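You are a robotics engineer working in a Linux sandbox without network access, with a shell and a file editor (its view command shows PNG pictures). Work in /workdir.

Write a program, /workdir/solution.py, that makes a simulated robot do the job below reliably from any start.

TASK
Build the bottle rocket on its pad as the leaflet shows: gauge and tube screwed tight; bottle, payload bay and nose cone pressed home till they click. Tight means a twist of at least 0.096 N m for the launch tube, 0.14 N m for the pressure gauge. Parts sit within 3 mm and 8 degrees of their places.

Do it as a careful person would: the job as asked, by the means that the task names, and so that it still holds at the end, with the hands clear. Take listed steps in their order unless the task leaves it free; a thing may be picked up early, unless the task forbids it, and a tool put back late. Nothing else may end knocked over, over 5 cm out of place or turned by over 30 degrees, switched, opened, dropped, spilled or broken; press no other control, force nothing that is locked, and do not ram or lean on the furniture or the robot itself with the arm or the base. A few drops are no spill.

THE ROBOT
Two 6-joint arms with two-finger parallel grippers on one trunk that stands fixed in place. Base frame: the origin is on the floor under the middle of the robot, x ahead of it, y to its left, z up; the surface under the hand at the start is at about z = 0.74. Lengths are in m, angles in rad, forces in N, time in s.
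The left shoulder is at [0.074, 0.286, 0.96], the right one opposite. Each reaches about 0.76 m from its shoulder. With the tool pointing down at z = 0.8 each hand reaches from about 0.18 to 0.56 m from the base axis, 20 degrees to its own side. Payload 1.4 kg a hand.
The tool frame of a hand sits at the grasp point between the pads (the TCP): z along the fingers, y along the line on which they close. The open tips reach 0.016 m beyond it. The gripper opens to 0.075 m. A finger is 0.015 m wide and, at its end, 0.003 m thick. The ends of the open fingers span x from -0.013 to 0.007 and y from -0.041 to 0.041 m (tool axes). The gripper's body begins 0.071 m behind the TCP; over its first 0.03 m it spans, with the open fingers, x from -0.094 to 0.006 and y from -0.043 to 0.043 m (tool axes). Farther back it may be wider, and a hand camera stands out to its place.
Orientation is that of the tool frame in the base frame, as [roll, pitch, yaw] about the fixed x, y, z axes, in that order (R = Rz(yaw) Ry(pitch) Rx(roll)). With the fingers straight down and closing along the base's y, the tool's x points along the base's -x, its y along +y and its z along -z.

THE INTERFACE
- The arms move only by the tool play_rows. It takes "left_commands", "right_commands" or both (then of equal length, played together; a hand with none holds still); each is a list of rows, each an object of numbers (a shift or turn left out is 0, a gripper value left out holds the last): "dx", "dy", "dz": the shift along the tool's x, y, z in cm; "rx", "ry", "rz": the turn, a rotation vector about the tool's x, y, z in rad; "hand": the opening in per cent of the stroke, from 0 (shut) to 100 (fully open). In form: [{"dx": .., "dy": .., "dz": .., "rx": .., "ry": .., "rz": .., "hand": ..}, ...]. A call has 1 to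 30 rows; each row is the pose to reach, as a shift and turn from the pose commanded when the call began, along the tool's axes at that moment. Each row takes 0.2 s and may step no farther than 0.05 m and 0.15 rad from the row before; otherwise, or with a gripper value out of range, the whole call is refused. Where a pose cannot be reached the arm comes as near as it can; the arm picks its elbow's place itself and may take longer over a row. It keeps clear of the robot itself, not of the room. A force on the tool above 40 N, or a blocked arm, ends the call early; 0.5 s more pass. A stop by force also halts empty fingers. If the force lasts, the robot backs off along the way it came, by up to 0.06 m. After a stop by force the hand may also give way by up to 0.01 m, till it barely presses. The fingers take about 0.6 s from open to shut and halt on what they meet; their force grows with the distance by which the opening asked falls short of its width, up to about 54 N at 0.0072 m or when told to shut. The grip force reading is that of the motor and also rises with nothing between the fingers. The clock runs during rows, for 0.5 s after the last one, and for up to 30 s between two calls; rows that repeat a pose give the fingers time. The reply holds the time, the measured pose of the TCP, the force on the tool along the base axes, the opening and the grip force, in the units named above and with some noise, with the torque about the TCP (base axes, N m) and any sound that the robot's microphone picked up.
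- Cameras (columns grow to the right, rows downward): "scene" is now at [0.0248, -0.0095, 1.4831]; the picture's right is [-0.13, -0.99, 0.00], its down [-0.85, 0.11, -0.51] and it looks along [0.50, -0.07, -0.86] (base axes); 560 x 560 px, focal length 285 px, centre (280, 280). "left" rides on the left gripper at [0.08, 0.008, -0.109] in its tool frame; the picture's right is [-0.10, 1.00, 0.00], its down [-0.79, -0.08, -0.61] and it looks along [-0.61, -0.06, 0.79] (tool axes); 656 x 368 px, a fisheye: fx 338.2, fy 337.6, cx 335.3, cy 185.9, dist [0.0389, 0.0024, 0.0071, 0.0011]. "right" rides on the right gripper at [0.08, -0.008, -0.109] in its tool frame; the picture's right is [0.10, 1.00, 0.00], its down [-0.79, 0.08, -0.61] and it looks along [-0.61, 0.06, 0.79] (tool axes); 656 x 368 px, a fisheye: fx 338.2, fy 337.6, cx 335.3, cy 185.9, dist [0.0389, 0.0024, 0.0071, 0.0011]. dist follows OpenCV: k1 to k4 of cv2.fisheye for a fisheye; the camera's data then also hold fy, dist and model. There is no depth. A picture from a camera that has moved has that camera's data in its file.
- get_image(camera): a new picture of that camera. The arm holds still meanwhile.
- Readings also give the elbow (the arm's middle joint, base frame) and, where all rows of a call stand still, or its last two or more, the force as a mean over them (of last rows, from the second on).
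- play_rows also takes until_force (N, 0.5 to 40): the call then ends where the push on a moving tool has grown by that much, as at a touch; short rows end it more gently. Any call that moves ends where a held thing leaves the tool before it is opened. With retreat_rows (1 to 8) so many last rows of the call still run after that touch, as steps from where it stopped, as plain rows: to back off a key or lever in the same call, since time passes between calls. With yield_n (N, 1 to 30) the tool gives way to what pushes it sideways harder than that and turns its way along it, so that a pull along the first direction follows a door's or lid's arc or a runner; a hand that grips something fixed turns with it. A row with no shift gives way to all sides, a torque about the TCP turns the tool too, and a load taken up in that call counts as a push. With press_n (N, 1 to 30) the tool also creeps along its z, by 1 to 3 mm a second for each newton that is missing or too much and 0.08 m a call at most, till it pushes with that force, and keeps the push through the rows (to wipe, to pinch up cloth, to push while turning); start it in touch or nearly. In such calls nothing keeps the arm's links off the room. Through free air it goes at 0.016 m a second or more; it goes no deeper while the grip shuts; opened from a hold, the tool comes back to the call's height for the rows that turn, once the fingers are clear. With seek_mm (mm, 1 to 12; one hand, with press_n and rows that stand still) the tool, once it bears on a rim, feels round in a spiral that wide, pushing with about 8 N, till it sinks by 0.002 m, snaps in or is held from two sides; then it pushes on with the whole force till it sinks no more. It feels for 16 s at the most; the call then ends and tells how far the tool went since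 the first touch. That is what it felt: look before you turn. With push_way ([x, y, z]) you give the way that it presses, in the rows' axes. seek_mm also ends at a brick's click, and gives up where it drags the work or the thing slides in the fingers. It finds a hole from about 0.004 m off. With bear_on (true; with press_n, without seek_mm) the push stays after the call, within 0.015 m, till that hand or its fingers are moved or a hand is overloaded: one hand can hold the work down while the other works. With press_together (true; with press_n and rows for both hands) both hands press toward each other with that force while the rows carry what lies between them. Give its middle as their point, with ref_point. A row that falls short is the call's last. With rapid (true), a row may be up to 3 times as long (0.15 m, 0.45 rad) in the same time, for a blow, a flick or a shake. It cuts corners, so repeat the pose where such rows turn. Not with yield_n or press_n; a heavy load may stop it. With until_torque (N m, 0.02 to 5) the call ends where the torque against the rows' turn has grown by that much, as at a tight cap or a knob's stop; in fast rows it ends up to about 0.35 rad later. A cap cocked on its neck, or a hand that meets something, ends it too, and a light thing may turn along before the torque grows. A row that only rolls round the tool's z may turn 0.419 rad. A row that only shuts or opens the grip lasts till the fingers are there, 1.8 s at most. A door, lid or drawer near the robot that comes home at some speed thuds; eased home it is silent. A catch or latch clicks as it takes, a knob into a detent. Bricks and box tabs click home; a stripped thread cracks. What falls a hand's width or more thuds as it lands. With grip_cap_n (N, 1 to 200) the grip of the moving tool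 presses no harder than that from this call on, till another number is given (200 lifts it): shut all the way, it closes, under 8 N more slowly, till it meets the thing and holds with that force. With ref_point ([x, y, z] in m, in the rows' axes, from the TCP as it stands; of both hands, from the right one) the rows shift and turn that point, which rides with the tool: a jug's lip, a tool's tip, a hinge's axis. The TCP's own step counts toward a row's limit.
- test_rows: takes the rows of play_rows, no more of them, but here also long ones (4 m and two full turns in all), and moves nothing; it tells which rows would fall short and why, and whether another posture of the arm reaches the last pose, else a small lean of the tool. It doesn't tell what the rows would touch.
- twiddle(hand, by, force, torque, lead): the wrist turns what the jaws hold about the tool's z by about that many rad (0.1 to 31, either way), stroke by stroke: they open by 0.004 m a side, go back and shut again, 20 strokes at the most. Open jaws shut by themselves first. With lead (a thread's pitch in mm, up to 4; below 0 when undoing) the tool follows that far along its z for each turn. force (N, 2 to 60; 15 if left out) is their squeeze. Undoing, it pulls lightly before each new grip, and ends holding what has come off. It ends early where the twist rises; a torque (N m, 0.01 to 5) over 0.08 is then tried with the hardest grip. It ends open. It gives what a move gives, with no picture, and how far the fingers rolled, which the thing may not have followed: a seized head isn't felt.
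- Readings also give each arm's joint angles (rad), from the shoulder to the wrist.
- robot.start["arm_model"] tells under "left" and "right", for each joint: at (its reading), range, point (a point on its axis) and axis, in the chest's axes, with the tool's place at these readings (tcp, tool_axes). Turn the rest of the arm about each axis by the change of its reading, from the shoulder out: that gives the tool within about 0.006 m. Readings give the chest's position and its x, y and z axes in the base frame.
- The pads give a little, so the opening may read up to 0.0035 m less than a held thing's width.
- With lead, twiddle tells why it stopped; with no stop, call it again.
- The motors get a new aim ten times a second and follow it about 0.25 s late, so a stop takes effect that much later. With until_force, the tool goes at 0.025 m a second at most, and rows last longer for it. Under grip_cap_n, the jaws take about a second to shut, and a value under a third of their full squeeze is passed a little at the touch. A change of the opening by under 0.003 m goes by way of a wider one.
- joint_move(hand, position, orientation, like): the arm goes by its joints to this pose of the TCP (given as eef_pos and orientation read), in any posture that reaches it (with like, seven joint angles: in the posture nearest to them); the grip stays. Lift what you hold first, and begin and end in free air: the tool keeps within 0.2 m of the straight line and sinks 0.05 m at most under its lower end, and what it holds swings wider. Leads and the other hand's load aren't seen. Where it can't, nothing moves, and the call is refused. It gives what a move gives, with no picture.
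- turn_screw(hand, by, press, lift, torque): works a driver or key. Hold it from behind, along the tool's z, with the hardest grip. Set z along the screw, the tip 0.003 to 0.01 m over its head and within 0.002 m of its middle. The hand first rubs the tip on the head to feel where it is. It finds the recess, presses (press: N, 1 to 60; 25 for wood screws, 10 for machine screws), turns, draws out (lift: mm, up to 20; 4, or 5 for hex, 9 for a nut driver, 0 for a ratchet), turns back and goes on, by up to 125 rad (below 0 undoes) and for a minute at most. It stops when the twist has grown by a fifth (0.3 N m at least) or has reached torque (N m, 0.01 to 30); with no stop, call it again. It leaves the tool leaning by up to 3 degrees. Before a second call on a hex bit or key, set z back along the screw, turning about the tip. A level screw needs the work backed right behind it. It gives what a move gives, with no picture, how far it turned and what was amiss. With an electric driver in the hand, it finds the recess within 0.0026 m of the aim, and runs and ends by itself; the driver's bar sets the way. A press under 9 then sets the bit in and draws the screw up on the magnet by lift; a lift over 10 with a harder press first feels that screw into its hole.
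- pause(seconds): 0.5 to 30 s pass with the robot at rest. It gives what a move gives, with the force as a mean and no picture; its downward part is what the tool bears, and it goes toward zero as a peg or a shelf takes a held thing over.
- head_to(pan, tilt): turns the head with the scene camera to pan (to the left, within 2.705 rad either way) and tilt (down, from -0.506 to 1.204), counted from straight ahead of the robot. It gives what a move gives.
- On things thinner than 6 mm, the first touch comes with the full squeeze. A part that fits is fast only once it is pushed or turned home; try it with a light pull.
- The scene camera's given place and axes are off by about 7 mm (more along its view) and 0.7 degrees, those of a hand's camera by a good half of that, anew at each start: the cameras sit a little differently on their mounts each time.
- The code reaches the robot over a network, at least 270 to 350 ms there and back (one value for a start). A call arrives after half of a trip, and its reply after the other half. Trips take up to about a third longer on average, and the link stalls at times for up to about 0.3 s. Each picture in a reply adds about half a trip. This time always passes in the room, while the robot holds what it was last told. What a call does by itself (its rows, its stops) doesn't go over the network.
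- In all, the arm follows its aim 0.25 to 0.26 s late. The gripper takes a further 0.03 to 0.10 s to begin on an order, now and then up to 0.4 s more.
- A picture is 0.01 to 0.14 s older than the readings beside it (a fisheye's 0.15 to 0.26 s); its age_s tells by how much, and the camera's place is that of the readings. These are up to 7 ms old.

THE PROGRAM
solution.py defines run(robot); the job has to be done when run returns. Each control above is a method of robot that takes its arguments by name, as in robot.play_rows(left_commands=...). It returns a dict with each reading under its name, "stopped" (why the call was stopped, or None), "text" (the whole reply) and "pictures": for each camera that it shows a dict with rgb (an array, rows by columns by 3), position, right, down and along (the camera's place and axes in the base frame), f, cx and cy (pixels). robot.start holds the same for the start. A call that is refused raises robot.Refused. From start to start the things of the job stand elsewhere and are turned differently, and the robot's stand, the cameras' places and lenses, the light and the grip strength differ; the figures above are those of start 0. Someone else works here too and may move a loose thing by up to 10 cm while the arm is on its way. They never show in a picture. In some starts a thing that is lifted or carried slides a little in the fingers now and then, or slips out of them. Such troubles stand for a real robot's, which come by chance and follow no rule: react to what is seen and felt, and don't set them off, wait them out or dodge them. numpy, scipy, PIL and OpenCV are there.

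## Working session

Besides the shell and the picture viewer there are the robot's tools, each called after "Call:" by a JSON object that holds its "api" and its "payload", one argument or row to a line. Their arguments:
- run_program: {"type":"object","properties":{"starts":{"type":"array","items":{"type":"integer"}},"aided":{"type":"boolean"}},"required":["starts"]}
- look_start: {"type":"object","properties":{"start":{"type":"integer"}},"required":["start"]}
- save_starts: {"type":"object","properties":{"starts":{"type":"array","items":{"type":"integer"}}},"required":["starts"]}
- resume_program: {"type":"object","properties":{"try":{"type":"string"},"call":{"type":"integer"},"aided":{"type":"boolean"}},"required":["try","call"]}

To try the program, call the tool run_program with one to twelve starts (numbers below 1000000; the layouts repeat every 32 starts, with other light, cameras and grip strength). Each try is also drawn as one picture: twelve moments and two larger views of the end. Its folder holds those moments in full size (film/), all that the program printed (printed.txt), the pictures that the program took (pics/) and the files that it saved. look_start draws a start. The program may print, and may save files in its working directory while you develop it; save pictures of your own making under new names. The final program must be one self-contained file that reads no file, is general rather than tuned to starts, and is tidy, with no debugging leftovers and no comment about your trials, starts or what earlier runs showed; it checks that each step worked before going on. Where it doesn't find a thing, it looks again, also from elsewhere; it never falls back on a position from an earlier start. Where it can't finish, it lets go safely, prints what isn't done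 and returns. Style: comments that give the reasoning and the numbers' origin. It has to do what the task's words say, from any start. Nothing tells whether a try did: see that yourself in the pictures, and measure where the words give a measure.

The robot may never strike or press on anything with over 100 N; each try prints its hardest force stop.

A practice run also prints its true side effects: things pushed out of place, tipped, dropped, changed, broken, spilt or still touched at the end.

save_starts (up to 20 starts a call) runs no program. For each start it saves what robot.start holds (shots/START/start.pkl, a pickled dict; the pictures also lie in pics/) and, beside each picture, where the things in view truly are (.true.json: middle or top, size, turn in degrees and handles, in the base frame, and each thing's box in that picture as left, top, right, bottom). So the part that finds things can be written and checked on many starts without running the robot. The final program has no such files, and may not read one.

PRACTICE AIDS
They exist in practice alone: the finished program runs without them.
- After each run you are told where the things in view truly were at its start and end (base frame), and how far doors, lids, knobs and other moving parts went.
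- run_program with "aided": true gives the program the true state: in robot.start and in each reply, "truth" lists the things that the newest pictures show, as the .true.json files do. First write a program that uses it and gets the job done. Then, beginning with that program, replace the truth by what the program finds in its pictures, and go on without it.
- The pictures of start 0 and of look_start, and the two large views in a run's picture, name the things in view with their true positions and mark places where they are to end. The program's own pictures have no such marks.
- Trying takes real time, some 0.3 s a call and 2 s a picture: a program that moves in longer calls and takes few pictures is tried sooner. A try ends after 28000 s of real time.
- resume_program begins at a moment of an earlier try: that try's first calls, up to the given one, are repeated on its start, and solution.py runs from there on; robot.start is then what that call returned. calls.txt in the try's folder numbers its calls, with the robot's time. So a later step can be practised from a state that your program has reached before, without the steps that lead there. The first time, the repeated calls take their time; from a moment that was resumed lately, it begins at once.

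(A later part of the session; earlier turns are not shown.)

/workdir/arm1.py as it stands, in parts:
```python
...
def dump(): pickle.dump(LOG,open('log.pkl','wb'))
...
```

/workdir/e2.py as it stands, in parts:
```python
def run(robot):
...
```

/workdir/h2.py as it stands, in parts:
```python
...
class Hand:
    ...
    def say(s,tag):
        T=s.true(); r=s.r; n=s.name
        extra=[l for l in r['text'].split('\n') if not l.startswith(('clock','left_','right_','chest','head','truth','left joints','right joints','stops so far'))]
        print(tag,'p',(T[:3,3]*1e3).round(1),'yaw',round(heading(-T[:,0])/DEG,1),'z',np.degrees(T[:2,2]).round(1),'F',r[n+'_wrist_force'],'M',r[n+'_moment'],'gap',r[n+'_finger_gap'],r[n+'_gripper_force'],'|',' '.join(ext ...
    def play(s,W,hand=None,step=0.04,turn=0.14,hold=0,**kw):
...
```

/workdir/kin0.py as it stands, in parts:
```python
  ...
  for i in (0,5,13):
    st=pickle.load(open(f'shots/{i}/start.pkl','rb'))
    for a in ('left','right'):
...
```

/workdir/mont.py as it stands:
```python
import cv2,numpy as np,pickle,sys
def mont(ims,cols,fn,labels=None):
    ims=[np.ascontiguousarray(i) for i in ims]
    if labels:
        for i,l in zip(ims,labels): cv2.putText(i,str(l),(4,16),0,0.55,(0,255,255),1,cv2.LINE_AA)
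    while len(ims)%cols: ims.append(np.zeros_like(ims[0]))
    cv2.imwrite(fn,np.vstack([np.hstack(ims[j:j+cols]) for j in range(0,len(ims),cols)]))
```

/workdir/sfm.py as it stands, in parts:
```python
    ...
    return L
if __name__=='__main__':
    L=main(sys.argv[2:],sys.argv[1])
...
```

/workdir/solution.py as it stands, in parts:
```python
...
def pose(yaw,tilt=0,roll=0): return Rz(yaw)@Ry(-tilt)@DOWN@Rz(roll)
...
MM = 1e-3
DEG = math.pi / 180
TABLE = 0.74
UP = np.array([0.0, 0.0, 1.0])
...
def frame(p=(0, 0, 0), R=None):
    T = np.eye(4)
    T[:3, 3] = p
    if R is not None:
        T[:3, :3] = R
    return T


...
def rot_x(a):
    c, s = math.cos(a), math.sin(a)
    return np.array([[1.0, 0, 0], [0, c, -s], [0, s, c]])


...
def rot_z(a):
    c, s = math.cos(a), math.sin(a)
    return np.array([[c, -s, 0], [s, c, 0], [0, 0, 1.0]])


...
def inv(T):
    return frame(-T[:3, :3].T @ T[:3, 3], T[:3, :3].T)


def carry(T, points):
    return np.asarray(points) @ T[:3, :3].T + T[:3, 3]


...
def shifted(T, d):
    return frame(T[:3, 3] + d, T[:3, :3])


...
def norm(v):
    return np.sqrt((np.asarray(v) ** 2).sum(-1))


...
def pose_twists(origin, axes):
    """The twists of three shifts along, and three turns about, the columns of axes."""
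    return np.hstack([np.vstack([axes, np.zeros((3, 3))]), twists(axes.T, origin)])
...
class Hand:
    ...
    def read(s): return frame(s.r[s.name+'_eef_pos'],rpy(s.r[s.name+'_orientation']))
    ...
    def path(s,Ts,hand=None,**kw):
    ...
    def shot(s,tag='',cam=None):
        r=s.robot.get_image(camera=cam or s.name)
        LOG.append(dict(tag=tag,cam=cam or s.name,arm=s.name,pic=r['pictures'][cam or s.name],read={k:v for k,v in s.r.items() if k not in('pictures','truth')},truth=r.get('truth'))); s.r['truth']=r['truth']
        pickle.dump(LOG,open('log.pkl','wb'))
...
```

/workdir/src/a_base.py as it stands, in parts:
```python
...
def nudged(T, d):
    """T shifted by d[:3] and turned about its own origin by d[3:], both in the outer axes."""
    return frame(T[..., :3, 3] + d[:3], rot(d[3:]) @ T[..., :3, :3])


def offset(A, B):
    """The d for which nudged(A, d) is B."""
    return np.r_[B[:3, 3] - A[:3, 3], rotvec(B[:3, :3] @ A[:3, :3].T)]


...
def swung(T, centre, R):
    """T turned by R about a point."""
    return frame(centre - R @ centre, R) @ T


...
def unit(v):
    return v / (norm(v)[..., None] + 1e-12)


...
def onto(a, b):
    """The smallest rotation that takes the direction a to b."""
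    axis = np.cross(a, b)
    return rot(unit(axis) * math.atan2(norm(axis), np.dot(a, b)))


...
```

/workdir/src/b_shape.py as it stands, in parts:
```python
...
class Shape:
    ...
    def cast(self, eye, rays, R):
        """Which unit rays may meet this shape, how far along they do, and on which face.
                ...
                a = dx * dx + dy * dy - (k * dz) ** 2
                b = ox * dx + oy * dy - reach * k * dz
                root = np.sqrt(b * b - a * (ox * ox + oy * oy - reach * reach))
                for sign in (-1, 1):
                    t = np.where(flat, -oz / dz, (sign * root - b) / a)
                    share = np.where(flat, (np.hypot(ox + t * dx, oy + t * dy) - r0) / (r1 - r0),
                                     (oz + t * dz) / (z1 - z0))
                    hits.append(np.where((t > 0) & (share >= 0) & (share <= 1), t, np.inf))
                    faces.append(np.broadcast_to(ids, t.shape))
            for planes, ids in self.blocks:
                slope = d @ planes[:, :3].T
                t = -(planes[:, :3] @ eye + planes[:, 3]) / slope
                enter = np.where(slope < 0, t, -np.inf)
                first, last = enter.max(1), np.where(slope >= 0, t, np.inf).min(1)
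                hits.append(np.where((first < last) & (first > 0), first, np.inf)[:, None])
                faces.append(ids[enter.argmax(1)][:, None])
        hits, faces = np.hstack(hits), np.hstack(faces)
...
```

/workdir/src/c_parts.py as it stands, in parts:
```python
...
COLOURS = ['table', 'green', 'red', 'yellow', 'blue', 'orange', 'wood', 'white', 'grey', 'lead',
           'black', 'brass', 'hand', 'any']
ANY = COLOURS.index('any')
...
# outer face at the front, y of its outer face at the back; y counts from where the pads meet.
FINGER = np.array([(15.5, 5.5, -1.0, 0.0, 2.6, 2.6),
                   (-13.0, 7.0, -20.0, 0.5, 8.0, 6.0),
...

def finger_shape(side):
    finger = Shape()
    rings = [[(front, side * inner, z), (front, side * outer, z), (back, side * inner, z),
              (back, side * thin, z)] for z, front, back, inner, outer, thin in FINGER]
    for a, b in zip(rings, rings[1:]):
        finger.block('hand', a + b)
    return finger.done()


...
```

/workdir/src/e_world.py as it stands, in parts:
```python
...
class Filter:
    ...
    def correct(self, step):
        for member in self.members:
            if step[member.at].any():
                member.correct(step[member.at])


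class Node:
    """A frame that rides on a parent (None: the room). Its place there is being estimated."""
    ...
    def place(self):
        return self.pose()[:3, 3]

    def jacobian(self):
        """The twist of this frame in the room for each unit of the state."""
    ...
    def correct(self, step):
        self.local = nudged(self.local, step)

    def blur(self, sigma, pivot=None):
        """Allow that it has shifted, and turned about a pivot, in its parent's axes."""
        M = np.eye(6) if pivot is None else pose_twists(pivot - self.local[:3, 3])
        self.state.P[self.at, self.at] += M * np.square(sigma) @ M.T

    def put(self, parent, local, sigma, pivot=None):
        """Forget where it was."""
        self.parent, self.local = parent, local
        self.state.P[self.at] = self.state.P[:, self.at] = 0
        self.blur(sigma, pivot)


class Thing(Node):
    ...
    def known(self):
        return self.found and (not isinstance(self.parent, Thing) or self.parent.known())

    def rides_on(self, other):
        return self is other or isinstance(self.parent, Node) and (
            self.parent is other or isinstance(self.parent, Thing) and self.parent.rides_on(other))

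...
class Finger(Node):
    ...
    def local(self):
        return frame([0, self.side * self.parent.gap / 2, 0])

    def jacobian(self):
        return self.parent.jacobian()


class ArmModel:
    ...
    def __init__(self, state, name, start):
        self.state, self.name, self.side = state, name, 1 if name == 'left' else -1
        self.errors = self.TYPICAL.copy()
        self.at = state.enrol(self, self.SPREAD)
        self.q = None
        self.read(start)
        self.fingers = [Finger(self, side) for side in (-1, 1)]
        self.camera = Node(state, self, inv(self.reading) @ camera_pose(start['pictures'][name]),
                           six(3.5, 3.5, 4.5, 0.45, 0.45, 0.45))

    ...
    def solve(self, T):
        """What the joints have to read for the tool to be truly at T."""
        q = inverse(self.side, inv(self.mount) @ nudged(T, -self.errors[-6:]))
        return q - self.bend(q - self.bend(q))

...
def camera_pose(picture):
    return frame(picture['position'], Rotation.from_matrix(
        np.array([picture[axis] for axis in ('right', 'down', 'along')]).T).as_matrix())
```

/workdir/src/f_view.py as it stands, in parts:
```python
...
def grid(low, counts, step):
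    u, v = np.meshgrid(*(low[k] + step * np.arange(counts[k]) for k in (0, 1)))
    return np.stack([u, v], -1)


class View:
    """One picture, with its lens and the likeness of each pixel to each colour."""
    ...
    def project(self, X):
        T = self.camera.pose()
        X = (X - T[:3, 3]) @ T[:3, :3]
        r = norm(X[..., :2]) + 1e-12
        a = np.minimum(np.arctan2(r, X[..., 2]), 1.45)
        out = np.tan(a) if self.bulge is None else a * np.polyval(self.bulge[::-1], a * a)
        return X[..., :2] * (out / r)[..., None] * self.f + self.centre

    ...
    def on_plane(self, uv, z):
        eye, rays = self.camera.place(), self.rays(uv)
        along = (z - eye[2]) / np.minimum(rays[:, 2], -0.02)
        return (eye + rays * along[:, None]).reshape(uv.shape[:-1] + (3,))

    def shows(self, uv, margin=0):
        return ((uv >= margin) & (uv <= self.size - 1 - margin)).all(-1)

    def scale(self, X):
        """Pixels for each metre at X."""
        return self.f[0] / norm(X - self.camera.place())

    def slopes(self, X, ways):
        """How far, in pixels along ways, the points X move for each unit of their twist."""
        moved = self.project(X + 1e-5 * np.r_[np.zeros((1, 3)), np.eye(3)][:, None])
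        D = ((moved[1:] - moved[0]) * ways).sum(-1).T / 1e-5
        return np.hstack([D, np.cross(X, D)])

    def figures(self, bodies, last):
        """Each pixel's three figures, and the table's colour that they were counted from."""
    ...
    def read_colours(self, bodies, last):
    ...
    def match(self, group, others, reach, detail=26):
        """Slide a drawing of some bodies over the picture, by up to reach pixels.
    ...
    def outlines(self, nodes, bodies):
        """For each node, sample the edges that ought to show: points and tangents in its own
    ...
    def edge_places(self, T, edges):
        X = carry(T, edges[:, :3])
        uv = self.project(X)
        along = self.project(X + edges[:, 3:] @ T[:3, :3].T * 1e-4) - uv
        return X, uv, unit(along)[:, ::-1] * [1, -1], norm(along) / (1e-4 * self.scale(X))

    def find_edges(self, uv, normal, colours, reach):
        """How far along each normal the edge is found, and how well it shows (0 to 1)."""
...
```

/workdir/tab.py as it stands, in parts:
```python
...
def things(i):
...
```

```bash
cd /workdir; cat > src/g_sight.py <<'E'


# ---------------------------------------------------------------------------
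# Finding things and keeping track of them
# ---------------------------------------------------------------------------

# The colours by which each kind is sought, and the height and half width of that patch in mm.
# The large and striking come first, so that they are not taken for something smaller.
TELLTALES = dict(
    pad=(['green'], 22, 70), leaflet=(['white'], 120, 110), rack=(['wood', 'red'], 20, 55),
    stand=(['wood'], 20, 35), can=(['blue'], 35, 32), collar=(['yellow'], 28, 26),
    nose=(['red'], 45, 32), bay=(['white'], 22, 30), gauge=(['white', 'black'], 25, 20),
    chute=(['orange'], 22, 15), seal=(['black'], 5, 16), ballast=(['lead'], 12, 21),
    bottle=(['red'], 87, 22), tube=(['white'], 20, 14), fin=(['red'], 10, 22))
FURNITURE = ('pad', 'leaflet', 'rack', 'stand')
SEEN, UNSEEN = 0.4, -0.15       # scores of View.match() that prove a thing there, or gone


def resting_poses(kind, fallen):
    """The ways in which a thing may stand or lie on a flat surface, its middle over the origin."""
    yaws = dict(can=np.arange(0, 90, 15), leaflet=np.arange(-130, -49, 10)).get(
        kind, np.arange(0, 360, 15) if kind in FURNITURE + ('fin',) else [0])
    turns = [rot_z(yaw * DEG) for yaw in yaws]
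    if fallen and kind not in FURNITURE:
        if kind in ('gauge', 'collar', 'can', 'bottle', 'bay', 'ballast'):
            turns += [R @ rot_x(TURN / 2) for R in turns]
        rolls = dict(can=[45], fin=[0, 180], seal=[]).get(kind, [0])
        turns += [rot_z(yaw * DEG) @ rot_x(TURN / 4) @ rot_z(roll * DEG)
                  for yaw in range(0, 360, 20) for roll in rolls]
    shape = SHAPES[kind]
    return [frame([*-(R @ shape.centre)[:2], -(shape.corners @ R[2]).min()], R) for R in turns]


class World:
    def __init__(self, start, make_arm):
        self.state = state = Filter()
        self.arms = [make_arm(state, name, start) for name in ('left', 'right')]
        self.head = Node(state, None, camera_pose(start['pictures']['scene']))
        self.head_camera = Node(state, self.head, np.eye(4), six(5, 5, 8, 0.5, 0.5, 0.5))
        self.table_colours = {}
        self.parts = parts = {kind: Thing(state, kind) for kind in TELLTALES
                              if kind not in ('tube', 'fin')}
        parts['socket'] = Thing(state, 'socket', parts['pad'], frame(SOCKET_PLACE),
                                six(1, 1, 0.3, 0, 0, 0))
        parts['stud'] = Thing(state, 'stud', parts['pad'], frame(STUD_PLACE), six(2, 2, 0.5, 0, 0, 0))
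        parts['tube'] = Thing(state, 'tube', parts['stand'], STAND_HOLE, six(2, 2, 0.5, 1, 1, 0))
        self.fins = [Thing(state, 'fin', parts['rack'], slot, six(2, 1, 0.3, 1, 0.3, 1))
                     for slot in RACK_SLOTS]
        self.things = [*parts.values(), *self.fins]
        self.scores = {}
        self.footprint = []     # places where things have stood, which therefore are table

    def bodies(self, camera, without=()):
        return ([body for arm in self.arms for body in arm.bodies(camera) if body[2] not in without]
                + [(thing.shape, thing.pose(), thing) for thing in self.things
                   if thing.known() and thing not in without])

    def group(self, node):
        """A node with all that rides on it."""
        return [node] + [t for t in self.things if t is not node and t.found and t.rides_on(node)]

    def ground(self, p):
        """The height of what a loose thing would lie on at p."""
        pad = self.parts['pad']
        on_pad = pad.found and (abs(carry(inv(pad.local), p)[:2]) < pad.shape.high[:2]).all()
        return TABLE + PAD_TOP * on_pad

    def study(self, picture, camera, focus=(), search=False):
        """Learn from a picture. The things in focus are checked more closely than the rest;
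        with search, all that are missing are looked for."""
        view = View(picture, camera)
        self.table_colours[camera] = view.read_colours(self.bodies(camera),
                                                       self.table_colours.get(camera))
        self.scores, hints, nodes = {}, {}, []
        fingers = camera.parent.fingers if search and camera is not self.head_camera else []
        for node in fingers + self.things:
            if node in fingers or node.known() and self.worth_fitting(view, node, focus):
                if self.track(view, node, node in focus, hints):
                    nodes.append(node)
        self.fit(view, [n for n in nodes if n in fingers or n.known()], hints)
        doubted = [t for t in focus if t.found and not t.built and t.parent not in self.arms
                   and t.kind in TELLTALES and self.scores.get(t, 1) < SEEN]
        for thing in sorted(self.things, key=lambda t: [*TELLTALES, t.kind].index(t.kind)):
            if thing in doubted or not thing.found and (search or thing in focus):
                hint = self.search(view, thing)
                if hint:
                    self.fit(view, self.group(thing), {thing: hint})
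                    self.footprint += [thing.place()[:2]]
        return view

    @staticmethod
    def worth_fitting(view, thing, focus):
        middle = thing.middle()
        pixels = thing.shape.radius * view.scale(middle)
        near = any(t.rides_on(thing) for t in focus) or view.scale(middle) > 600 or not focus
        return near and pixels > 4 and view.shows(view.project(middle), -0.7 * pixels)

    def pixel_spread(self, view, node, X, own=False):
        """The covariance of where X shows in the picture; with own, from the node's place alone."""
        J = view.slopes(np.array([X, X]), np.eye(2)) @ (node.jacobian() - view.camera.jacobian())
        at = node.at if own else slice(None)
        return J[:, at] @ self.state.P[at, at] @ J[:, at].T

    def track(self, view, node, closely, hints):
        """Check by its colours where a node shows. Returns whether its edges should be fitted."""
        X = carry(node.pose(), node.shape.centre)
        loose = isinstance(node, Thing) and not isinstance(node.parent, Thing)
        if isinstance(node, Thing) and not (loose or closely):
            if np.trace(self.pixel_spread(view, node, X, own=True)) < 3 ** 2:
                return True
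        spread = self.pixel_spread(view, node, X)
        reach = 3 * math.sqrt(np.linalg.eigvalsh(spread)[1]) + 3 + loose * 0.012 * view.scale(X)
        group = self.group(node)
        score, share, shift, noise = view.match([(n.shape, n.pose(), n) for n in group],
                                                self.bodies(view.camera, group), min(reach, 70))
        if shift is None or share < 0.2:
            return False
        if share > 0.4:
            self.scores[node] = score
        if score < 0.15:
            if isinstance(node, Thing) and node.parent is None and score < UNSEEN and share > 0.7:
                self.lose(node)
            return score > -0.1 and np.trace(spread) < 3 ** 2
        if loose and shift @ np.linalg.solve(spread + noise, shift) > 3.5 ** 2:
            node.blur(six(15, 15, 0, 0, 0, 5) if node.parent is None else six(8, 1, 8, 1, 8, 1))
        hints[node] = node.shape.centre, view.project(X) + shift, noise
        return True

    @staticmethod
    def lose(thing):
        thing.last_place = thing.place()
        thing.parent, thing.found, thing.built = None, False, False

    def search(self, view, thing):
        """Look for a thing all over a picture, and put it where it shows best."""
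        colours, height, half = TELLTALES[thing.kind]
        fallen = thing.found or thing.last_place is not None
        group = self.group(thing)
        others = self.bodies(view.camera, group)
        layout = [(n.shape, inv(thing.pose()) @ n.pose()) for n in group]
        poses = resting_poses(thing.kind, fallen)

        def trial(T, reach, detail):
            score, share, shift, noise = view.match([(s, T @ L, None) for s, L in layout], others,
                                                    reach, detail)
            if shift is None or share < (0.35 if thing.kind in FURNITURE else 0.6):
                return -1, T, None
            X = carry(T, thing.shape.centre)
            uv = view.project(X) + shift
            return score, shifted(T, view.on_plane(uv, X[2]) - X), (thing.shape.centre, uv, noise)

        best = -1, None, None
        for uv in self.patches(view, others, colours, height * MM, half * MM):
            spot = view.on_plane(uv, TABLE + height * MM)
            floor = TABLE if thing.kind in FURNITURE else self.ground(spot)
            reach = view.scale(spot) * (0.5 * thing.shape.radius + 0.01)
            tried = []
            for T in poses:
                up = carry(T, thing.shape.centre)[2] if fallen else height * MM
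                tried.append(trial(shifted(T, [*view.on_plane(uv, floor + up)[:2], floor]), reach, 16))
            _, T, _ = max(tried, key=lambda t: t[0])
            for yaw in (0, -5, 5) if len(poses) > 1 else (0,):
                turned = swung(T, carry(T, thing.shape.centre), rot_z(yaw * DEG))
                best = max(best, trial(turned, 0.3 * reach, 30), key=lambda t: t[0])
        score, T, hint = best
        self.best = best #DEV
        if score < max(SEEN, self.scores.get(thing, -1) + 0.15):
            if thing.found and self.scores[thing] < UNSEEN:
                self.lose(thing)
            return None
        upright = abs(T[2, 2]) > 0.99
        thing.put(None, T, six(50, 50, 0.1, 0, 0, 8) if upright else six(50, 50, 1.5, 4, 4, 12),
                  carry(T, thing.shape.centre))
        thing.found, self.scores[thing] = True, score
        return hint

    @staticmethod
    def patches(view, bodies, colours, height, half):
        """The pixels of up to three patches of these colours that no known body accounts for."""
        cell = max(0.004, half / 4)
        xy = grid((0.12, -0.75), (int(0.95 / cell), int(1.5 / cell)), cell)
        uv = view.project(np.dstack([xy, np.full(xy.shape[:2], TABLE + height)]))
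        like = np.max([view.like(COLOURS.index(c), uv) for c in colours], 0) * view.shows(uv)
        likely = like > 0.3
        like[likely] -= view.like(view.cast(bodies, uv[likely])[3], uv[likely])
        like = np.float32(np.maximum(like, 0) * likely)
        inner, outer = (cv2.GaussianBlur(like, (0, 0), k * half / cell) for k in (0.55, 1.5))
        contrast = inner - outer
        peaks = (contrast >= cv2.dilate(contrast, np.ones((7, 7)))) & (contrast > 0.08)
        return uv[peaks][np.argsort(-contrast[peaks])[:3]]

    def fit(self, view, nodes, hints):
        """Update the filter with the nodes' edges, seeking them ever nearer to where they should be."""
        if not nodes:
            return
        state, total, samples = self.state, np.zeros(len(self.state.P)), {}
        for i, reach in enumerate((0, 8, 5, 3, 2, 2)):
            if i in (1, 3):
                samples = view.outlines(nodes, self.bodies(view.camera))
            H, b, camera = np.zeros_like(state.P), np.zeros_like(total), view.camera.jacobian()
            for node in nodes:
                A, g = self.evidence(view, node, samples.get(node), hints.get(node), reach)
                J = node.jacobian() - camera
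                H += J.T @ A @ J
                b += J.T @ g
            P = np.linalg.solve(np.eye(len(H)) + state.P @ H, state.P)
            step = P @ (b + H @ total) - total
            state.correct(step)
            total += step
        state.P = (P + P.T) / 2

    @staticmethod
    def evidence(view, node, samples, hint, reach):
        """What the picture says of a node's twist against the camera: information matrix and vector."""
        T = node.pose()
        A, g = np.zeros((6, 6)), np.zeros(6)
        if samples and len(samples[0]) > 5:
            edges, colours, side = samples
            X, uv, normal, _ = view.edge_places(T, edges)
            miss, quality = view.find_edges(uv, normal, colours, reach)
            noise = 0.3 * reach
            weight = quality / (1 + (miss / noise) ** 2) ** 1.5 / noise ** 2
            # Blur makes an outline seem up to 0.4 pixels too wide or narrow all round.
            rows = np.c_[view.slopes(X, normal), side]
            A, g = rows.T * weight @ rows, rows.T @ (weight * miss)
            share = A[:6, 6] / (A[6, 6] + 0.4 ** -2)
            A, g = A[:6, :6] - np.outer(share, A[6, :6]), g[:6] - share * g[6]
        if hint:
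            X = carry(T, hint[0])
            rows = view.slopes(np.array([X, X]), np.eye(2))
            weighted = np.linalg.solve(hint[2], rows)
            A, g = A + rows.T @ weighted, g + weighted.T @ (hint[1] - view.project(X))
        # However many edges agree, the model's own errors set a floor to what they can tell.
        X = carry(T, node.shape.centre)
        ray = X - view.camera.place()
        across, turn = 0.15 * MM + 0.3 / view.scale(X), 0.1 * DEG + 0.2 * MM / node.shape.radius
        floor = pose_twists(X, onto(UP, ray)) * [across, across, across + 0.002 * norm(ray), *[turn] * 3]
        damp = np.linalg.inv(np.eye(6) + A @ floor @ floor.T)
        return damp @ A, damp @ g
E
cat > build.py <<'E'
import sys,glob,re,os
def source(dev=True,upto='z'):
    out=''
    for f in sorted(glob.glob('/workdir/src/[a-z]_*.py')):
        if os.path.basename(f)[0]>upto: continue
        out+=open(f).read()
    out=out.replace('#SHADES\n',open('/workdir/src/shades.txt').read())
    if not dev: out=''.join(l for l in out.splitlines(True) if '#DEV' not in l)
    return out
if __name__=='__main__':
    final='final' in sys.argv
    s=source(not final)
    if not final:
        s+=open('/workdir/dev.py').read()
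        for extra in sys.argv[1:]: s+=open(extra).read()
    open('/workdir/solution.py','w').write(s); compile(s,'solution.py','exec'); print(len(s.splitlines()),'lines')
E
python3 - <<'E'
import numpy as np
RGB=np.array([(110,125,138),(65,90,65),(150,35,30),(180,140,20),(35,75,150),(160,80,30),(150,110,65),(190,188,180),(110,110,112),(75,73,72),(25,25,25),(130,95,20),(45,45,45)],float)
N=['table','green','red','yellow','blue','orange','wood','white','grey','lead','black','brass','hand']
l=np.log(RGB+8); f=np.c_[l[:,0]-l[:,1],l[:,2]-l[:,1],l.mean(1)]; f-=f[0]
s='SHADES = [\n'
for n,m in zip(N,f):
    sg=[.04+.2*np.hypot(m[0],m[1])]*2+[.3]
    s+=f"    ('{n}', "+', '.join(f'{v:.2f}' for v in [*m,*sg,0,0,0])+'),\n'
open('/workdir/src/shades.txt','w').write(s+']\n')
E
cat > off.py <<'E'
# offline helpers: exec'd on top of the program's source
import sys,pickle,json,time,os,glob
sys.path.insert(0,'/workdir')
import build as _b
open('/tmp/sol.py','w').write(_b.source(upto=os.environ.get('UPTO','z')))
exec(compile(open('/tmp/sol.py').read(),'/tmp/sol.py','exec'))
from mont import mont
np.set_printoptions(precision=2,suppress=True,linewidth=200)
NAMES={'launch pad':'pad','neck seal':'seal','release collar':'collar','fin can':'can','rocket fin':'fin','ballast weight':'ballast','rolled parachute':'chute','launch tube':'tube','rocket bottle':'bottle','payload bay':'bay','nose cone':'nose','pressure gauge':'gauge','fin holder':'rack','bottle holder':'stand'}
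def truepose(t):
    n=NAMES[t['name']]; R=rot_z(t['yaw']*DEG); p=np.array([*t['centre'][:2],t['foot_top_z'][0]])
    if n=='pad': p=p-R@[0.010,0,0]
    if n=='fin': p=p-R@[0.0275,0,0]
    return n,frame(p,R)
def layout(i):
    import tab; T=tab.things(i%32); out={}
    for k,t in T.items():
        if k!='fins': n,P=truepose(t); out[n]=P
    if 'rack' not in out:
        P=[truepose(t)[1] for t in T['fins']]
        out['rack']=frame([*(np.mean([p[:3,3] for p in P],0)+P[0][:3,0]*.0255)[:2],TABLE],P[0][:3,:3])
    P=out['tube']; out['stand']=frame([*(P[:3,3]+P[:3,0]*.05)[:2],TABLE],P[:3,:3]) if 'stand' not in out else out['stand']
    return out
def overlay(w,view,zoom=1,crop=None,gamma=.8):
    im=(255*(np.clip(view.rgb[:,:,::-1],0,255)/255.)**gamma).astype(np.uint8)
    o=np.zeros(2)
    if crop: o=np.array(crop[:2]); im=im[crop[1]:crop[3],crop[0]:crop[2]]
    im=cv2.resize(im,None,fx=zoom,fy=zoom,interpolation=cv2.INTER_CUBIC)
    nodes=[t for t in w.things if t.known()]+(view.camera.parent.fingers if view.camera is not w.head_camera else [])
    for n,(e,c,s) in view.outlines(nodes,w.bodies(view.camera)).items():
        for p,cc in zip(view.project(carry(n.pose(),e[:,:3])),c):
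            cv2.circle(im,tuple((((p-o+.5)*zoom-.5)*16).astype(int).tolist()),int(6+4*zoom),(255,255,0) if cc[0]!=cc[1] else (255,0,255),-1,cv2.LINE_AA,4)
    return im
E
cat > /tmp/t2.py <<'E'
exec(open('/workdir/off.py').read())
ims=[]
for i in (0,5,9,12):
    s=pickle.load(open(f'shots/{i}/start.pkl','rb')); w=World(s,ArmModel)
    for k,T in layout(i).items():
        if k!='tube': w.parts[k].put(None,T,six(1,1,.1,0,0,.5)); w.parts[k].found=True
    for a in w.arms:
        t=time.time(); v=w.study(s['pictures'][a.name],a.camera,search=True); print(i,round(time.time()-t,2),{k.kind:round(float(x),2) for k,x in w.scores.items()})
        ims.append(overlay(w,v))
mont(ims,2,'v/a.png')
E
export OMP_NUM_THREADS=1 OPENBLAS_NUM_THREADS=1; python3 /tmp/t2.py
```

```text
Traceback (most recent call last):
  File "/tmp/t2.py", line 8, in <module>
    t=time.time(); v=w.study(s['pictures'][a.name],a.camera,search=True); print(i,round(time.time()-t,2),{k.kind:round(float(x),2) for k,x in w.scores.items()})
                     ~~~~~~~^^^^^^^^^^^^^^^^^^^^^^^^^^^^^^^^^^^^^^^^^^^^
  File "/tmp/sol.py", line 968, in study
    self.table_colours[camera] = view.read_colours(self.bodies(camera),
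                                 ~~~~~~~~~~~~~~~~~^^^^^^^^^^^^^^^^^^^^^
  File "/tmp/sol.py", line 769, in read_colours
    figures, table = self.figures(bodies, last)
                     ~~~~~~~~~~~~^^^^^^^^^^^^^^
  File "/tmp/sol.py", line 760, in figures
    (self.cast(bodies, uv)[1] < 0) & (x > 0.2) & (x < 0.8) & (abs(y) < 0.6)]
     ~~~~~~~~~^^^^^^^^^^^^
  File "/tmp/sol.py", line 733, in cast
    found = cast(bodies, self.camera.place(), self.rays(uv))
  File "/tmp/sol.py", line 693, in cast
    depth[hit], who[hit], face[hit], colour[hit] = d[nearer], i, f, shape.paint[f]
                                                                    ~~~~~~~~~~~^^^
IndexError: arrays used as indices must be of integer (or boolean) type
```

```bash
cd /workdir; export OMP_NUM_THREADS=1 OPENBLAS_NUM_THREADS=1; sed -i 's/faces.append(np.broadcast_to(ids, t.shape))/faces.append(np.broadcast_to(ids.astype(int), t.shape))/' src/b_shape.py; python3 /tmp/t2.py
```

```text
0 0.6 {'finger': 0.58, 'pad': 0.86, 'rack': 0.85, 'stand': 0.57, 'can': 0.99, 'collar': 0.75, 'gauge': 0.5, 'chute': 0.56, 'seal': 0.54, 'ballast': 0.55, 'bottle': 0.49, 'leaflet': 0.46}
0 0.37 {'finger': 0.7, 'pad': 0.84, 'leaflet': 0.71, 'rack': 0.91, 'stand': 0.8, 'collar': 0.69, 'nose': 0.93, 'bay': 0.55, 'gauge': 0.66, 'chute': 0.69, 'seal': 0.61, 'ballast': 0.58}
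5 0.55 {'finger': 0.68, 'pad': 0.84, 'rack': 0.78, 'stand': 0.82, 'can': 0.96, 'nose': 0.85, 'bay': 0.57, 'gauge': 0.55, 'seal': 0.38}
5 0.5 {'finger': 0.68, 'pad': 0.72, 'rack': 0.94, 'collar': 0.81, 'bay': 0.68, 'chute': 0.45, 'ballast': 0.61, 'leaflet': 0.88}
9 0.57 {'finger': 0.71, 'pad': 0.77, 'rack': 0.79, 'can': 0.94, 'bay': 0.72, 'gauge': 0.48, 'chute': 0.51, 'seal': 0.44, 'ballast': 0.48, 'bottle': 0.73, 'leaflet': 0.58}
9 0.3 {'finger': 0.59, 'pad': 0.63, 'leaflet': 0.34, 'rack': 0.9, 'stand': 0.33, 'collar': 0.83, 'bay': 0.22, 'seal': 0.54, 'ballast': 0.31}
12 0.61 {'finger': 0.64, 'pad': 0.77, 'rack': 0.77, 'stand': 0.44, 'can': 0.97, 'collar': 0.81, 'bay': 0.59, 'chute': 0.66, 'ballast': 0.23, 'bottle': 0.56, 'leaflet': 0.52}
12 0.37 {'finger': 0.57, 'pad': 0.8, 'rack': 0.87, 'stand': 0.4, 'collar': 0.86, 'bay': 0.68, 'gauge': 0.63, 'chute': 0.74, 'seal': 0.63, 'bottle': 0.64}
```

View /workdir/v/a.png

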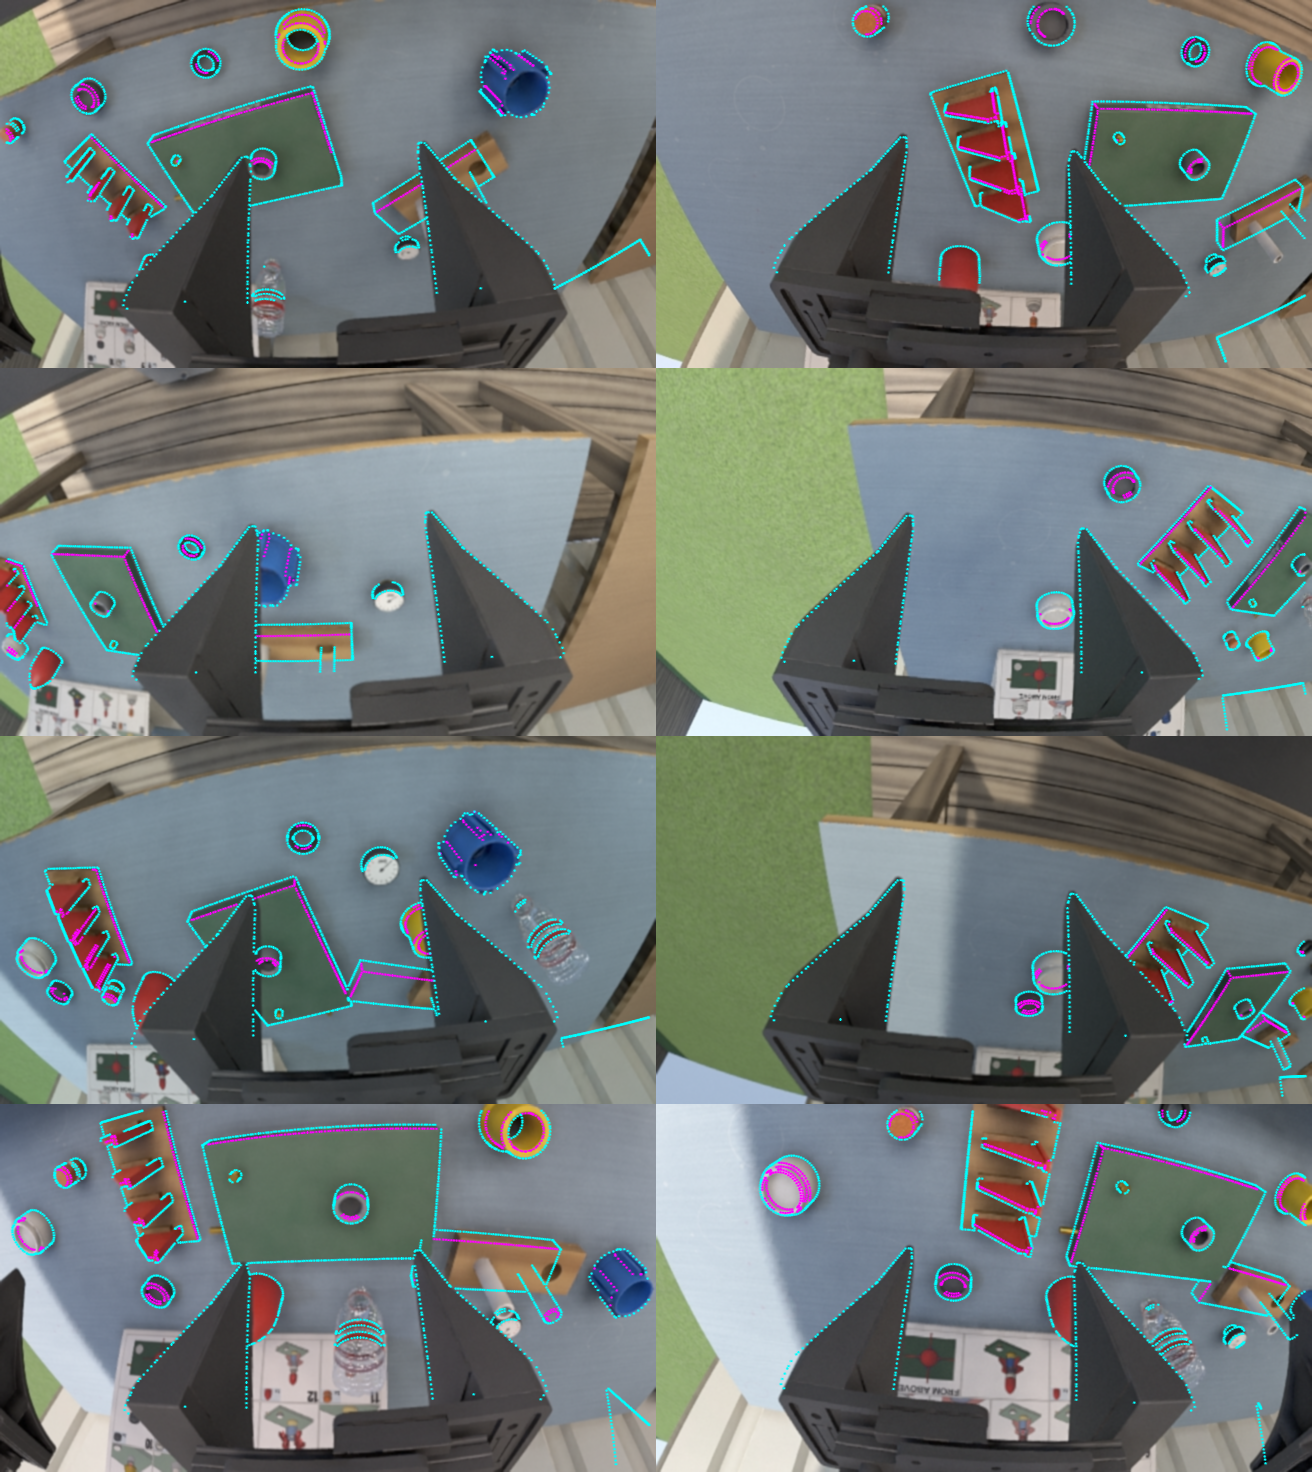

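```bash
cd /workdir; export OMP_NUM_THREADS=1 OPENBLAS_NUM_THREADS=1
python3 - <<'E'
s=open('off.py').read()
s=s.replace("out['stand']=frame([*(P[:3,3]+P[:3,0]*.05)[:2],TABLE],P[:3,:3]) if 'stand' not in out else out['stand']","out['stand']=frame([*(P[:3,3]-P[:3,0]*.05)[:2],TABLE],P[:3,:3]@rot_z(TURN/2))")
open('off.py','w').write(s)
E
cat > /tmp/t3.py <<'E'
exec(open('/workdir/off.py').read())
# finger polylines
sets=[]
for i in range(32):
    s=pickle.load(open(f'shots/{i}/start.pkl','rb'))
    for c in('left','right'):
        sets.append((i,c,[(s['pictures'][c],0.075)],s))
L=pickle.load(open('runs/008_start4/log.pkl','rb'))
for k,(i,c,p,s) in enumerate(sets):
    if i==4 and c=='left': p+=[(L[j]['pic'],L[j]['read']['left_finger_gap']) for j in range(25,30)]*2
for run,j,c in(('016_start4',4,'right'),('016_start4',3,'right'),('017_start4',2,'right')):
    l=pickle.load(open(f'runs/{run}/log.pkl','rb'))[j]; sets[9][2].append((l['pic'],l['read'][c+'_finger_gap']))
Z=np.array([15.,12.,-14,-52,-61]); 
par=np.r_[Z, 4.5,6,7,6,6, 1.6,3.0,8,25.5,25.5, 0,-3,-20,-50, 0,0,0.5,3]   # z, front, outer, back, inner
sig=np.r_[.3,1,5,5,3, 1,1,.3,1,1, 2,2,2,2,2, 3,3,8,15, .1,.1,.3,1]
def lines(p,side,gap):
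    z,f,o,b,n=p[:5],p[5:10],p[10:15],p[15:19],p[19:23]
    A=np.c_[f,side*(o+gap*500),z]; B=np.c_[b,side*(n+gap*500),z[:4]]; out=[]
    for P,cnt in((A,(3,20,25,4)),(B,(3,20,12) if gap>.03 else ())):
        for a,b_,m in zip(P,P[1:],cnt):
            t=(np.arange(m)[:,None]+.5)/m*(0.55 if (P is B and m==12) else 1); out.append(np.c_[(a+t*(b_-a))*MM,np.tile(unit(b_-a)*(1 if P is A else -1)*side,(m,1))])
    if gap>.03: a,b_=B[0],A[0]; out.append(np.c_[[(a+b_)/2*MM]*2,[unit(b_-a)*side]*2])
    return np.vstack(out)
data=[]
for i,c,pics,s in sets:
    w=World(s,ArmModel); a=w.arms[c=='right']; M0=a.camera.local.copy(); cam=Node(Filter(),None,M0)
    vs=[]
    for pic,g in pics:
        v=View(pic,cam); v.brightness=130.; lum=v.rgb.mean(2); v.likeness=np.zeros((2,lum.size),np.float32); dark=1/(1+np.exp((lum.ravel()-0.65*np.percentile(lum,65))/8)); v.likeness[0]=dark; v.likeness[1]=1-dark; vs.append((v,g))
    data.append((cam,M0,vs))
p=par.copy(); ms=six(3.5,3.5,4.5,.45,.45,.45)
for reach in (14,12,10,8,6,4,3,3,2,2,2,2):
    Hs=np.diag(sig**-2.); bs=-(p-par)/sig**2; keep=[]; res=[]
    for cam,M0,vs in data:
        J=[];r=[];W=[]
        for v,g in vs:
            for side in(-1,1):
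                E=lines(p,side,g); X,uv,n,_=v.edge_places(np.eye(4),E)
                d,q=v.find_edges(uv,n,np.tile([1,0] if 0 else [0,1],(len(E),1)),reach); d2,q2=v.find_edges(uv,n,np.tile([1,0],(len(E),1)),reach)
                if q2.sum()>q.sum(): d,q=d2,q2
                S=v.slopes(X,n); Jp=np.stack([((lines(p+e*.01,side,g)-E)[:,:3]*S[:,:3]).sum(1)/.01 for e in np.eye(len(p))],1) if reach<7 else np.zeros((len(E),len(p)))
                J.append(np.c_[-S@pose_twists(cam.local[:3,3]),Jp]); r.append(d); W.append(q/(1+(d/(.3*reach))**2)**1.5/(.3*reach)**2/2); res.append(d[q>.4])
        J=np.vstack(J); r=np.hstack(r); W=np.hstack(W); H=J.T*W@J; b=J.T@(W*r)
        H[:6,:6]+=np.diag(ms**-2); b[:6]-=offset(M0,cam.local)/ms**2; Hi=np.linalg.inv(H[:6,:6])
        Hs+=H[6:,6:]-H[6:,:6]@Hi@H[:6,6:]; bs+=b[6:]-H[6:,:6]@Hi@b[:6]; keep.append((Hi,H[:6,6:],b[:6]))
    dp=np.linalg.solve(Hs,bs); p+=dp
    for (cam,M0,vs),(Hi,Hc,b) in zip(data,keep): cam.local=nudged(cam.local,Hi@(b-Hc@dp))
    print(reach,np.median(abs(np.hstack(res))).round(2),p)
D=np.array([offset(M0,cam.local) for cam,M0,_ in data])*1e3
print(D[::2].mean(0),D[1::2].mean(0),D.std(0)); print(D[[0,1,8,9]])
E
python3 /tmp/t3.py
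```

```text
14 4.38 [ 15.   12.  -14.  -52.  -61.    4.5   6.    7.    6.    6.    1.6   3.    8.   25.5  25.5   0.   -3.  -20.  -50.    0.    0.    0.5   3. ]
12 1.9 [ 15.   12.  -14.  -52.  -61.    4.5   6.    7.    6.    6.    1.6   3.    8.   25.5  25.5   0.   -3.  -20.  -50.    0.    0.    0.5   3. ]
10 1.18 [ 15.   12.  -14.  -52.  -61.    4.5   6.    7.    6.    6.    1.6   3.    8.   25.5  25.5   0.   -3.  -20.  -50.    0.    0.    0.5   3. ]
8 1.03 [ 15.   12.  -14.  -52.  -61.    4.5   6.    7.    6.    6.    1.6   3.    8.   25.5  25.5   0.   -3.  -20.  -50.    0.    0.    0.5   3. ]
6 0.96 [ 15.12  13.75 -12.37 -49.93 -61.01   5.9    6.58   6.59   6.15   5.39   0.61   2.73   7.44  23.53  24.55   1.5   -5.19 -27.55 -61.06  -0.01  -0.04   0.5    3.42]
4 0.21 [ 15.05  14.28 -12.11 -50.5  -60.87   6.13   6.53   6.52   6.56   5.42   0.18   2.72   7.44  23.34  24.42   1.52  -5.69 -28.22 -64.26   0.02  -0.05   0.57   3.64]
3 0.13 [ 15.02  14.54 -12.05 -50.63 -60.13   6.14   6.57   6.51   6.72   4.91   0.1    2.69   7.49  23.32  24.65   0.8   -5.74 -28.34 -64.75   0.04  -0.02   0.62   3.66]
3 0.11 [ 15.02  14.58 -12.11 -50.69 -59.07   6.06   6.6    6.53   6.76   4.73   0.13   2.67   7.5   23.29  24.74   0.33  -5.82 -28.37 -64.91   0.03  -0.     0.63   3.68]
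2 0.11 [ 15.03  14.66 -12.1  -50.58 -58.34   6.04   6.61   6.5    6.75   4.66   0.17   2.68   7.57  23.33  24.85   0.48  -5.9  -28.36 -64.82   0.04   0.05   0.66   3.69]
2 0.1 [ 15.02  14.71 -12.11 -50.52 -57.87   6.02   6.62   6.5    6.75   4.59   0.17   2.67   7.58  23.31  24.9    0.66  -5.92 -28.39 -64.76   0.05   0.06   0.67   3.69]
2 0.1 [ 15.01  14.74 -12.12 -50.47 -57.56   6.     6.62   6.5    6.75   4.58   0.16   2.67   7.58  23.29  24.92   0.66  -5.93 -28.4  -64.76   0.05   0.06   0.67   3.69]
2 0.1 [ 15.01  14.77 -12.11 -50.44 -57.4    6.     6.61   6.5    6.76   4.57   0.16   2.67   7.58  23.28  24.93   0.59  -5.93 -28.4  -64.69   0.05   0.07   0.67   3.68]
[ 0.11  0.47 -0.72 -0.63 -0.37 -1.1 ] [ 1.63 -0.49 -1.44 -2.82  0.43 -1.9 ] [2.94 2.07 4.   4.37 4.29 3.35]
[[-0.16  1.56  2.26 -0.41 -2.83 -4.13]
 [ 2.37  0.75 -6.3  -4.3  -2.94 -4.11]
 [ 2.14  1.85  0.71 -1.46 -7.65 -5.22]
 [ 1.95  1.    1.1   1.89 -1.84  6.51]]
```

```bash
cd /workdir; export OMP_NUM_THREADS=1 OPENBLAS_NUM_THREADS=1
python3 - <<'E'
import re
s=open('src/c_parts.py').read()
a=s.index('FINGER = np.array'); b=s.index('\n\n\ndef finger_shape')
s=s[:a]+'''FINGER = np.array([(15.0, 6.6, -5.7, 0.0, 2.65, 2.65),
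                   (-12.1, 6.5, -28.4, 0.65, 7.6, 5.0),
                   (-50.5, 6.7, -64.7, 3.7, 23.3, 9.0),
                   (-60.0, 4.5, -80.0, 4.5, 25.2, 12.0)])'''+s[b:]
open('src/c_parts.py','w').write(s)
s=open('src/e_world.py').read()
s=s.replace("six(3.5, 3.5, 4.5, 0.45, 0.45, 0.45)","six(3, 2.5, 4, 0.3, 0.3, 0.3)")
open('src/e_world.py','w').write(s)
E
cat > train.py <<'E'
exec(open('/workdir/off.py').read())
from scipy.spatial import Delaunay
rng=np.random.default_rng(0); S={c:[] for c in COLOURS[:ANY]}
def collect(w,v,k=60):
    B=w.bodies(v.camera); f,_=v.figures(B,w.table_colours[v.camera]); st=1 if v.camera is w.head_camera else 2
    uv=grid((0,0),v.size//st,st)
    if st==1: uv=uv[140:400,60:500]
    d,who,_,c=v.cast(B,uv); f=f[uv[...,1],uv[...,0]]
    good=np.array([b[2] is not None and w.scores.get(b[2],w.scores.get(b[2].parent,0))>.25 for b in B]+[True])[who]
    hull=Delaunay([t.place()[:2] for t in w.things if t.known() and t.kind!='leaflet'])
    good&=(who>=0)|(hull.find_simplex(v.on_plane(uv,TABLE)[...,:2])>=0)
    for i,n in enumerate(COLOURS[:ANY]):
        m=cv2.erode(np.uint8((c==i)&good),np.ones((3,3)) if n not in('brass','black','grey') else np.ones((2,2)))>0; x=f[m]
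        kk=k*(5 if n=='table' else 1)
        if len(x): S[n].append(x[rng.permutation(len(x))[:kk]])
def setup(i):
    s=pickle.load(open(f'shots/{i}/start.pkl','rb')); w=World(s,ArmModel); w.search=lambda *a:None
    for k,T in layout(i).items():
        if k!='tube': w.parts[k].put(None,T,six(1,1,.1,0,0,.5)); w.parts[k].found=True
    return s,w
for i in sorted(map(int,os.listdir('shots'))):
    s,w=setup(i)
    for a in w.arms: collect(w,w.study(s['pictures'][a.name],a.camera,search=True))
    collect(w,w.study(s['pictures']['scene'],w.head_camera,search=True),25)
for run,i in(('006_start0',0),('007_start0',0),('007_start4',4),('008_start4',4)):
    s,w=setup(i)
    for a in w.arms: w.study(s['pictures'][a.name],a.camera,search=True)
    for l in pickle.load(open(f'runs/{run}/log.pkl','rb'))[::1 if run[2]!='7' else 3]:
        if l['cam']=='scene' or l['tag'][:3] in('hys','ope','han'): continue
        for a in w.arms: a.read(l['read'])
        a=w.arms[l['cam']=='right']; collect(w,w.study(l['pic'],a.camera),30)
for f in glob.glob('colours/*.pkl'):
    for n,x in pickle.load(open(f,'rb')).items(): S[n]+=x
pickle.dump(S,open('/tmp/S.pkl','wb'))
E
cat > gmm.py <<'E'
import pickle,numpy as np
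S=pickle.load(open('/tmp/S.pkl','rb')); out='SHADES = [\n'; rng=np.random.default_rng(0)
for n,x in S.items():
    x=np.vstack(x).astype(float); K={'table':3,'white':2,'blue':2,'yellow':2,'red':2,'green':2,'wood':1,'black':1,'lead':1,'hand':1,'grey':1}.get(n,1)
    o=np.argsort(x[:,2]); r=np.zeros((len(x),K))
    for k,p in enumerate(np.array_split(o,K)): r[p,k]=1
    for it in range(60):
        pi=r.sum(0)/len(x); mu=r.T@x/r.sum(0)[:,None]; C=[((x-mu[k]).T*r[:,k])@(x-mu[k])/r[:,k].sum()+np.diag([.008,.008,.05])**2 for k in range(K)]
        p=np.stack([pi[k]*np.exp(-.5*(((x-mu[k])@np.linalg.inv(C[k]))*(x-mu[k])).sum(1))/np.sqrt(np.linalg.det(C[k]))/15.75 for k in range(K)],1)
        r=p/(p.sum(1,keepdims=True)+0.02)
    for k in range(K):
        s=np.sqrt(np.diag(C[k])); R=C[k]/np.outer(s,s); s=s*1.15
        line=f"    ('{n}', "+', '.join([f'{v:.3f}' for v in [*mu[k],*s]]+[f'{v:.2f}' for v in (R[0,1],R[0,2],R[1,2])])+'),\n'; out+=line; print(line[:-1],len(x),pi[k].round(2))
open('/workdir/src/shades.txt','w').write(out+']\n')
E
time python3 train.py; python3 gmm.py >/dev/null; python3 train.py; python3 gmm.py
```

```text
    ('table', 0.027, 0.002, -0.556, 0.065, 0.077, 0.359, -0.84, -0.30, 0.49), 35050 0.0
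    ('table', 0.020, -0.028, -0.240, 0.028, 0.038, 0.190, -0.70, 0.40, -0.43), 35050 0.04
    ('table', 0.003, -0.003, -0.013, 0.018, 0.026, 0.129, -0.59, 0.09, -0.12), 35050 0.95
    ('green', -0.129, -0.199, -0.757, 0.085, 0.074, 0.373, 0.51, 0.59, 0.08), 6350 0.1
    ('green', -0.137, -0.288, -0.423, 0.030, 0.038, 0.121, -0.11, 0.35, 0.15), 6350 0.89
    ('red', 1.129, -0.210, -0.727, 0.156, 0.149, 0.275, -0.55, -0.57, 0.30), 6013 0.34
    ('red', 1.303, -0.198, -0.737, 0.100, 0.098, 0.211, -0.64, -0.54, 0.59), 6013 0.64
    ('yellow', 0.372, -1.623, -0.675, 0.044, 0.448, 0.288, -0.21, -0.60, 0.43), 4265 0.23
    ('yellow', 0.296, -1.319, -0.311, 0.035, 0.246, 0.282, -0.51, -0.07, 0.34), 4265 0.74
    ('blue', -0.607, 0.632, -1.095, 0.186, 0.120, 0.301, -0.79, 0.49, -0.58), 4020 0.18
    ('blue', -0.510, 0.536, -0.719, 0.135, 0.073, 0.244, -0.88, 0.53, -0.59), 4020 0.8
    ('orange', 0.644, -0.571, -0.337, 0.060, 0.131, 0.305, -0.91, -0.21, 0.17), 2840 0.98
    ('wood', 0.380, -0.454, -0.361, 0.039, 0.065, 0.250, -0.55, -0.13, -0.09), 6350 0.97
    ('white', 0.107, -0.085, 0.000, 0.049, 0.060, 0.191, -0.86, 0.04, 0.08), 6465 0.1
    ('white', 0.131, -0.112, 0.290, 0.023, 0.033, 0.200, -0.71, 0.04, -0.02), 6465 0.89
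    ('grey', 0.083, -0.073, -0.501, 0.041, 0.041, 0.418, 0.12, 0.16, -0.09), 5812 0.97
    ('lead', 0.107, -0.051, -0.793, 0.025, 0.036, 0.358, -0.54, 0.11, -0.11), 235 0.99
    ('black', 0.076, -0.046, -0.953, 0.051, 0.048, 0.479, -0.70, 0.04, -0.22), 3952 0.99
    ('brass', 0.294, -0.949, -0.566, 0.080, 0.249, 0.313, -0.79, -0.00, 0.44), 1764 0.89
    ('hand', 0.090, -0.062, -0.993, 0.056, 0.047, 0.208, -0.67, 0.35, -0.25), 2940 1.0
real	1m4.479s
user	1m2.607s
sys	0m1.116s
```

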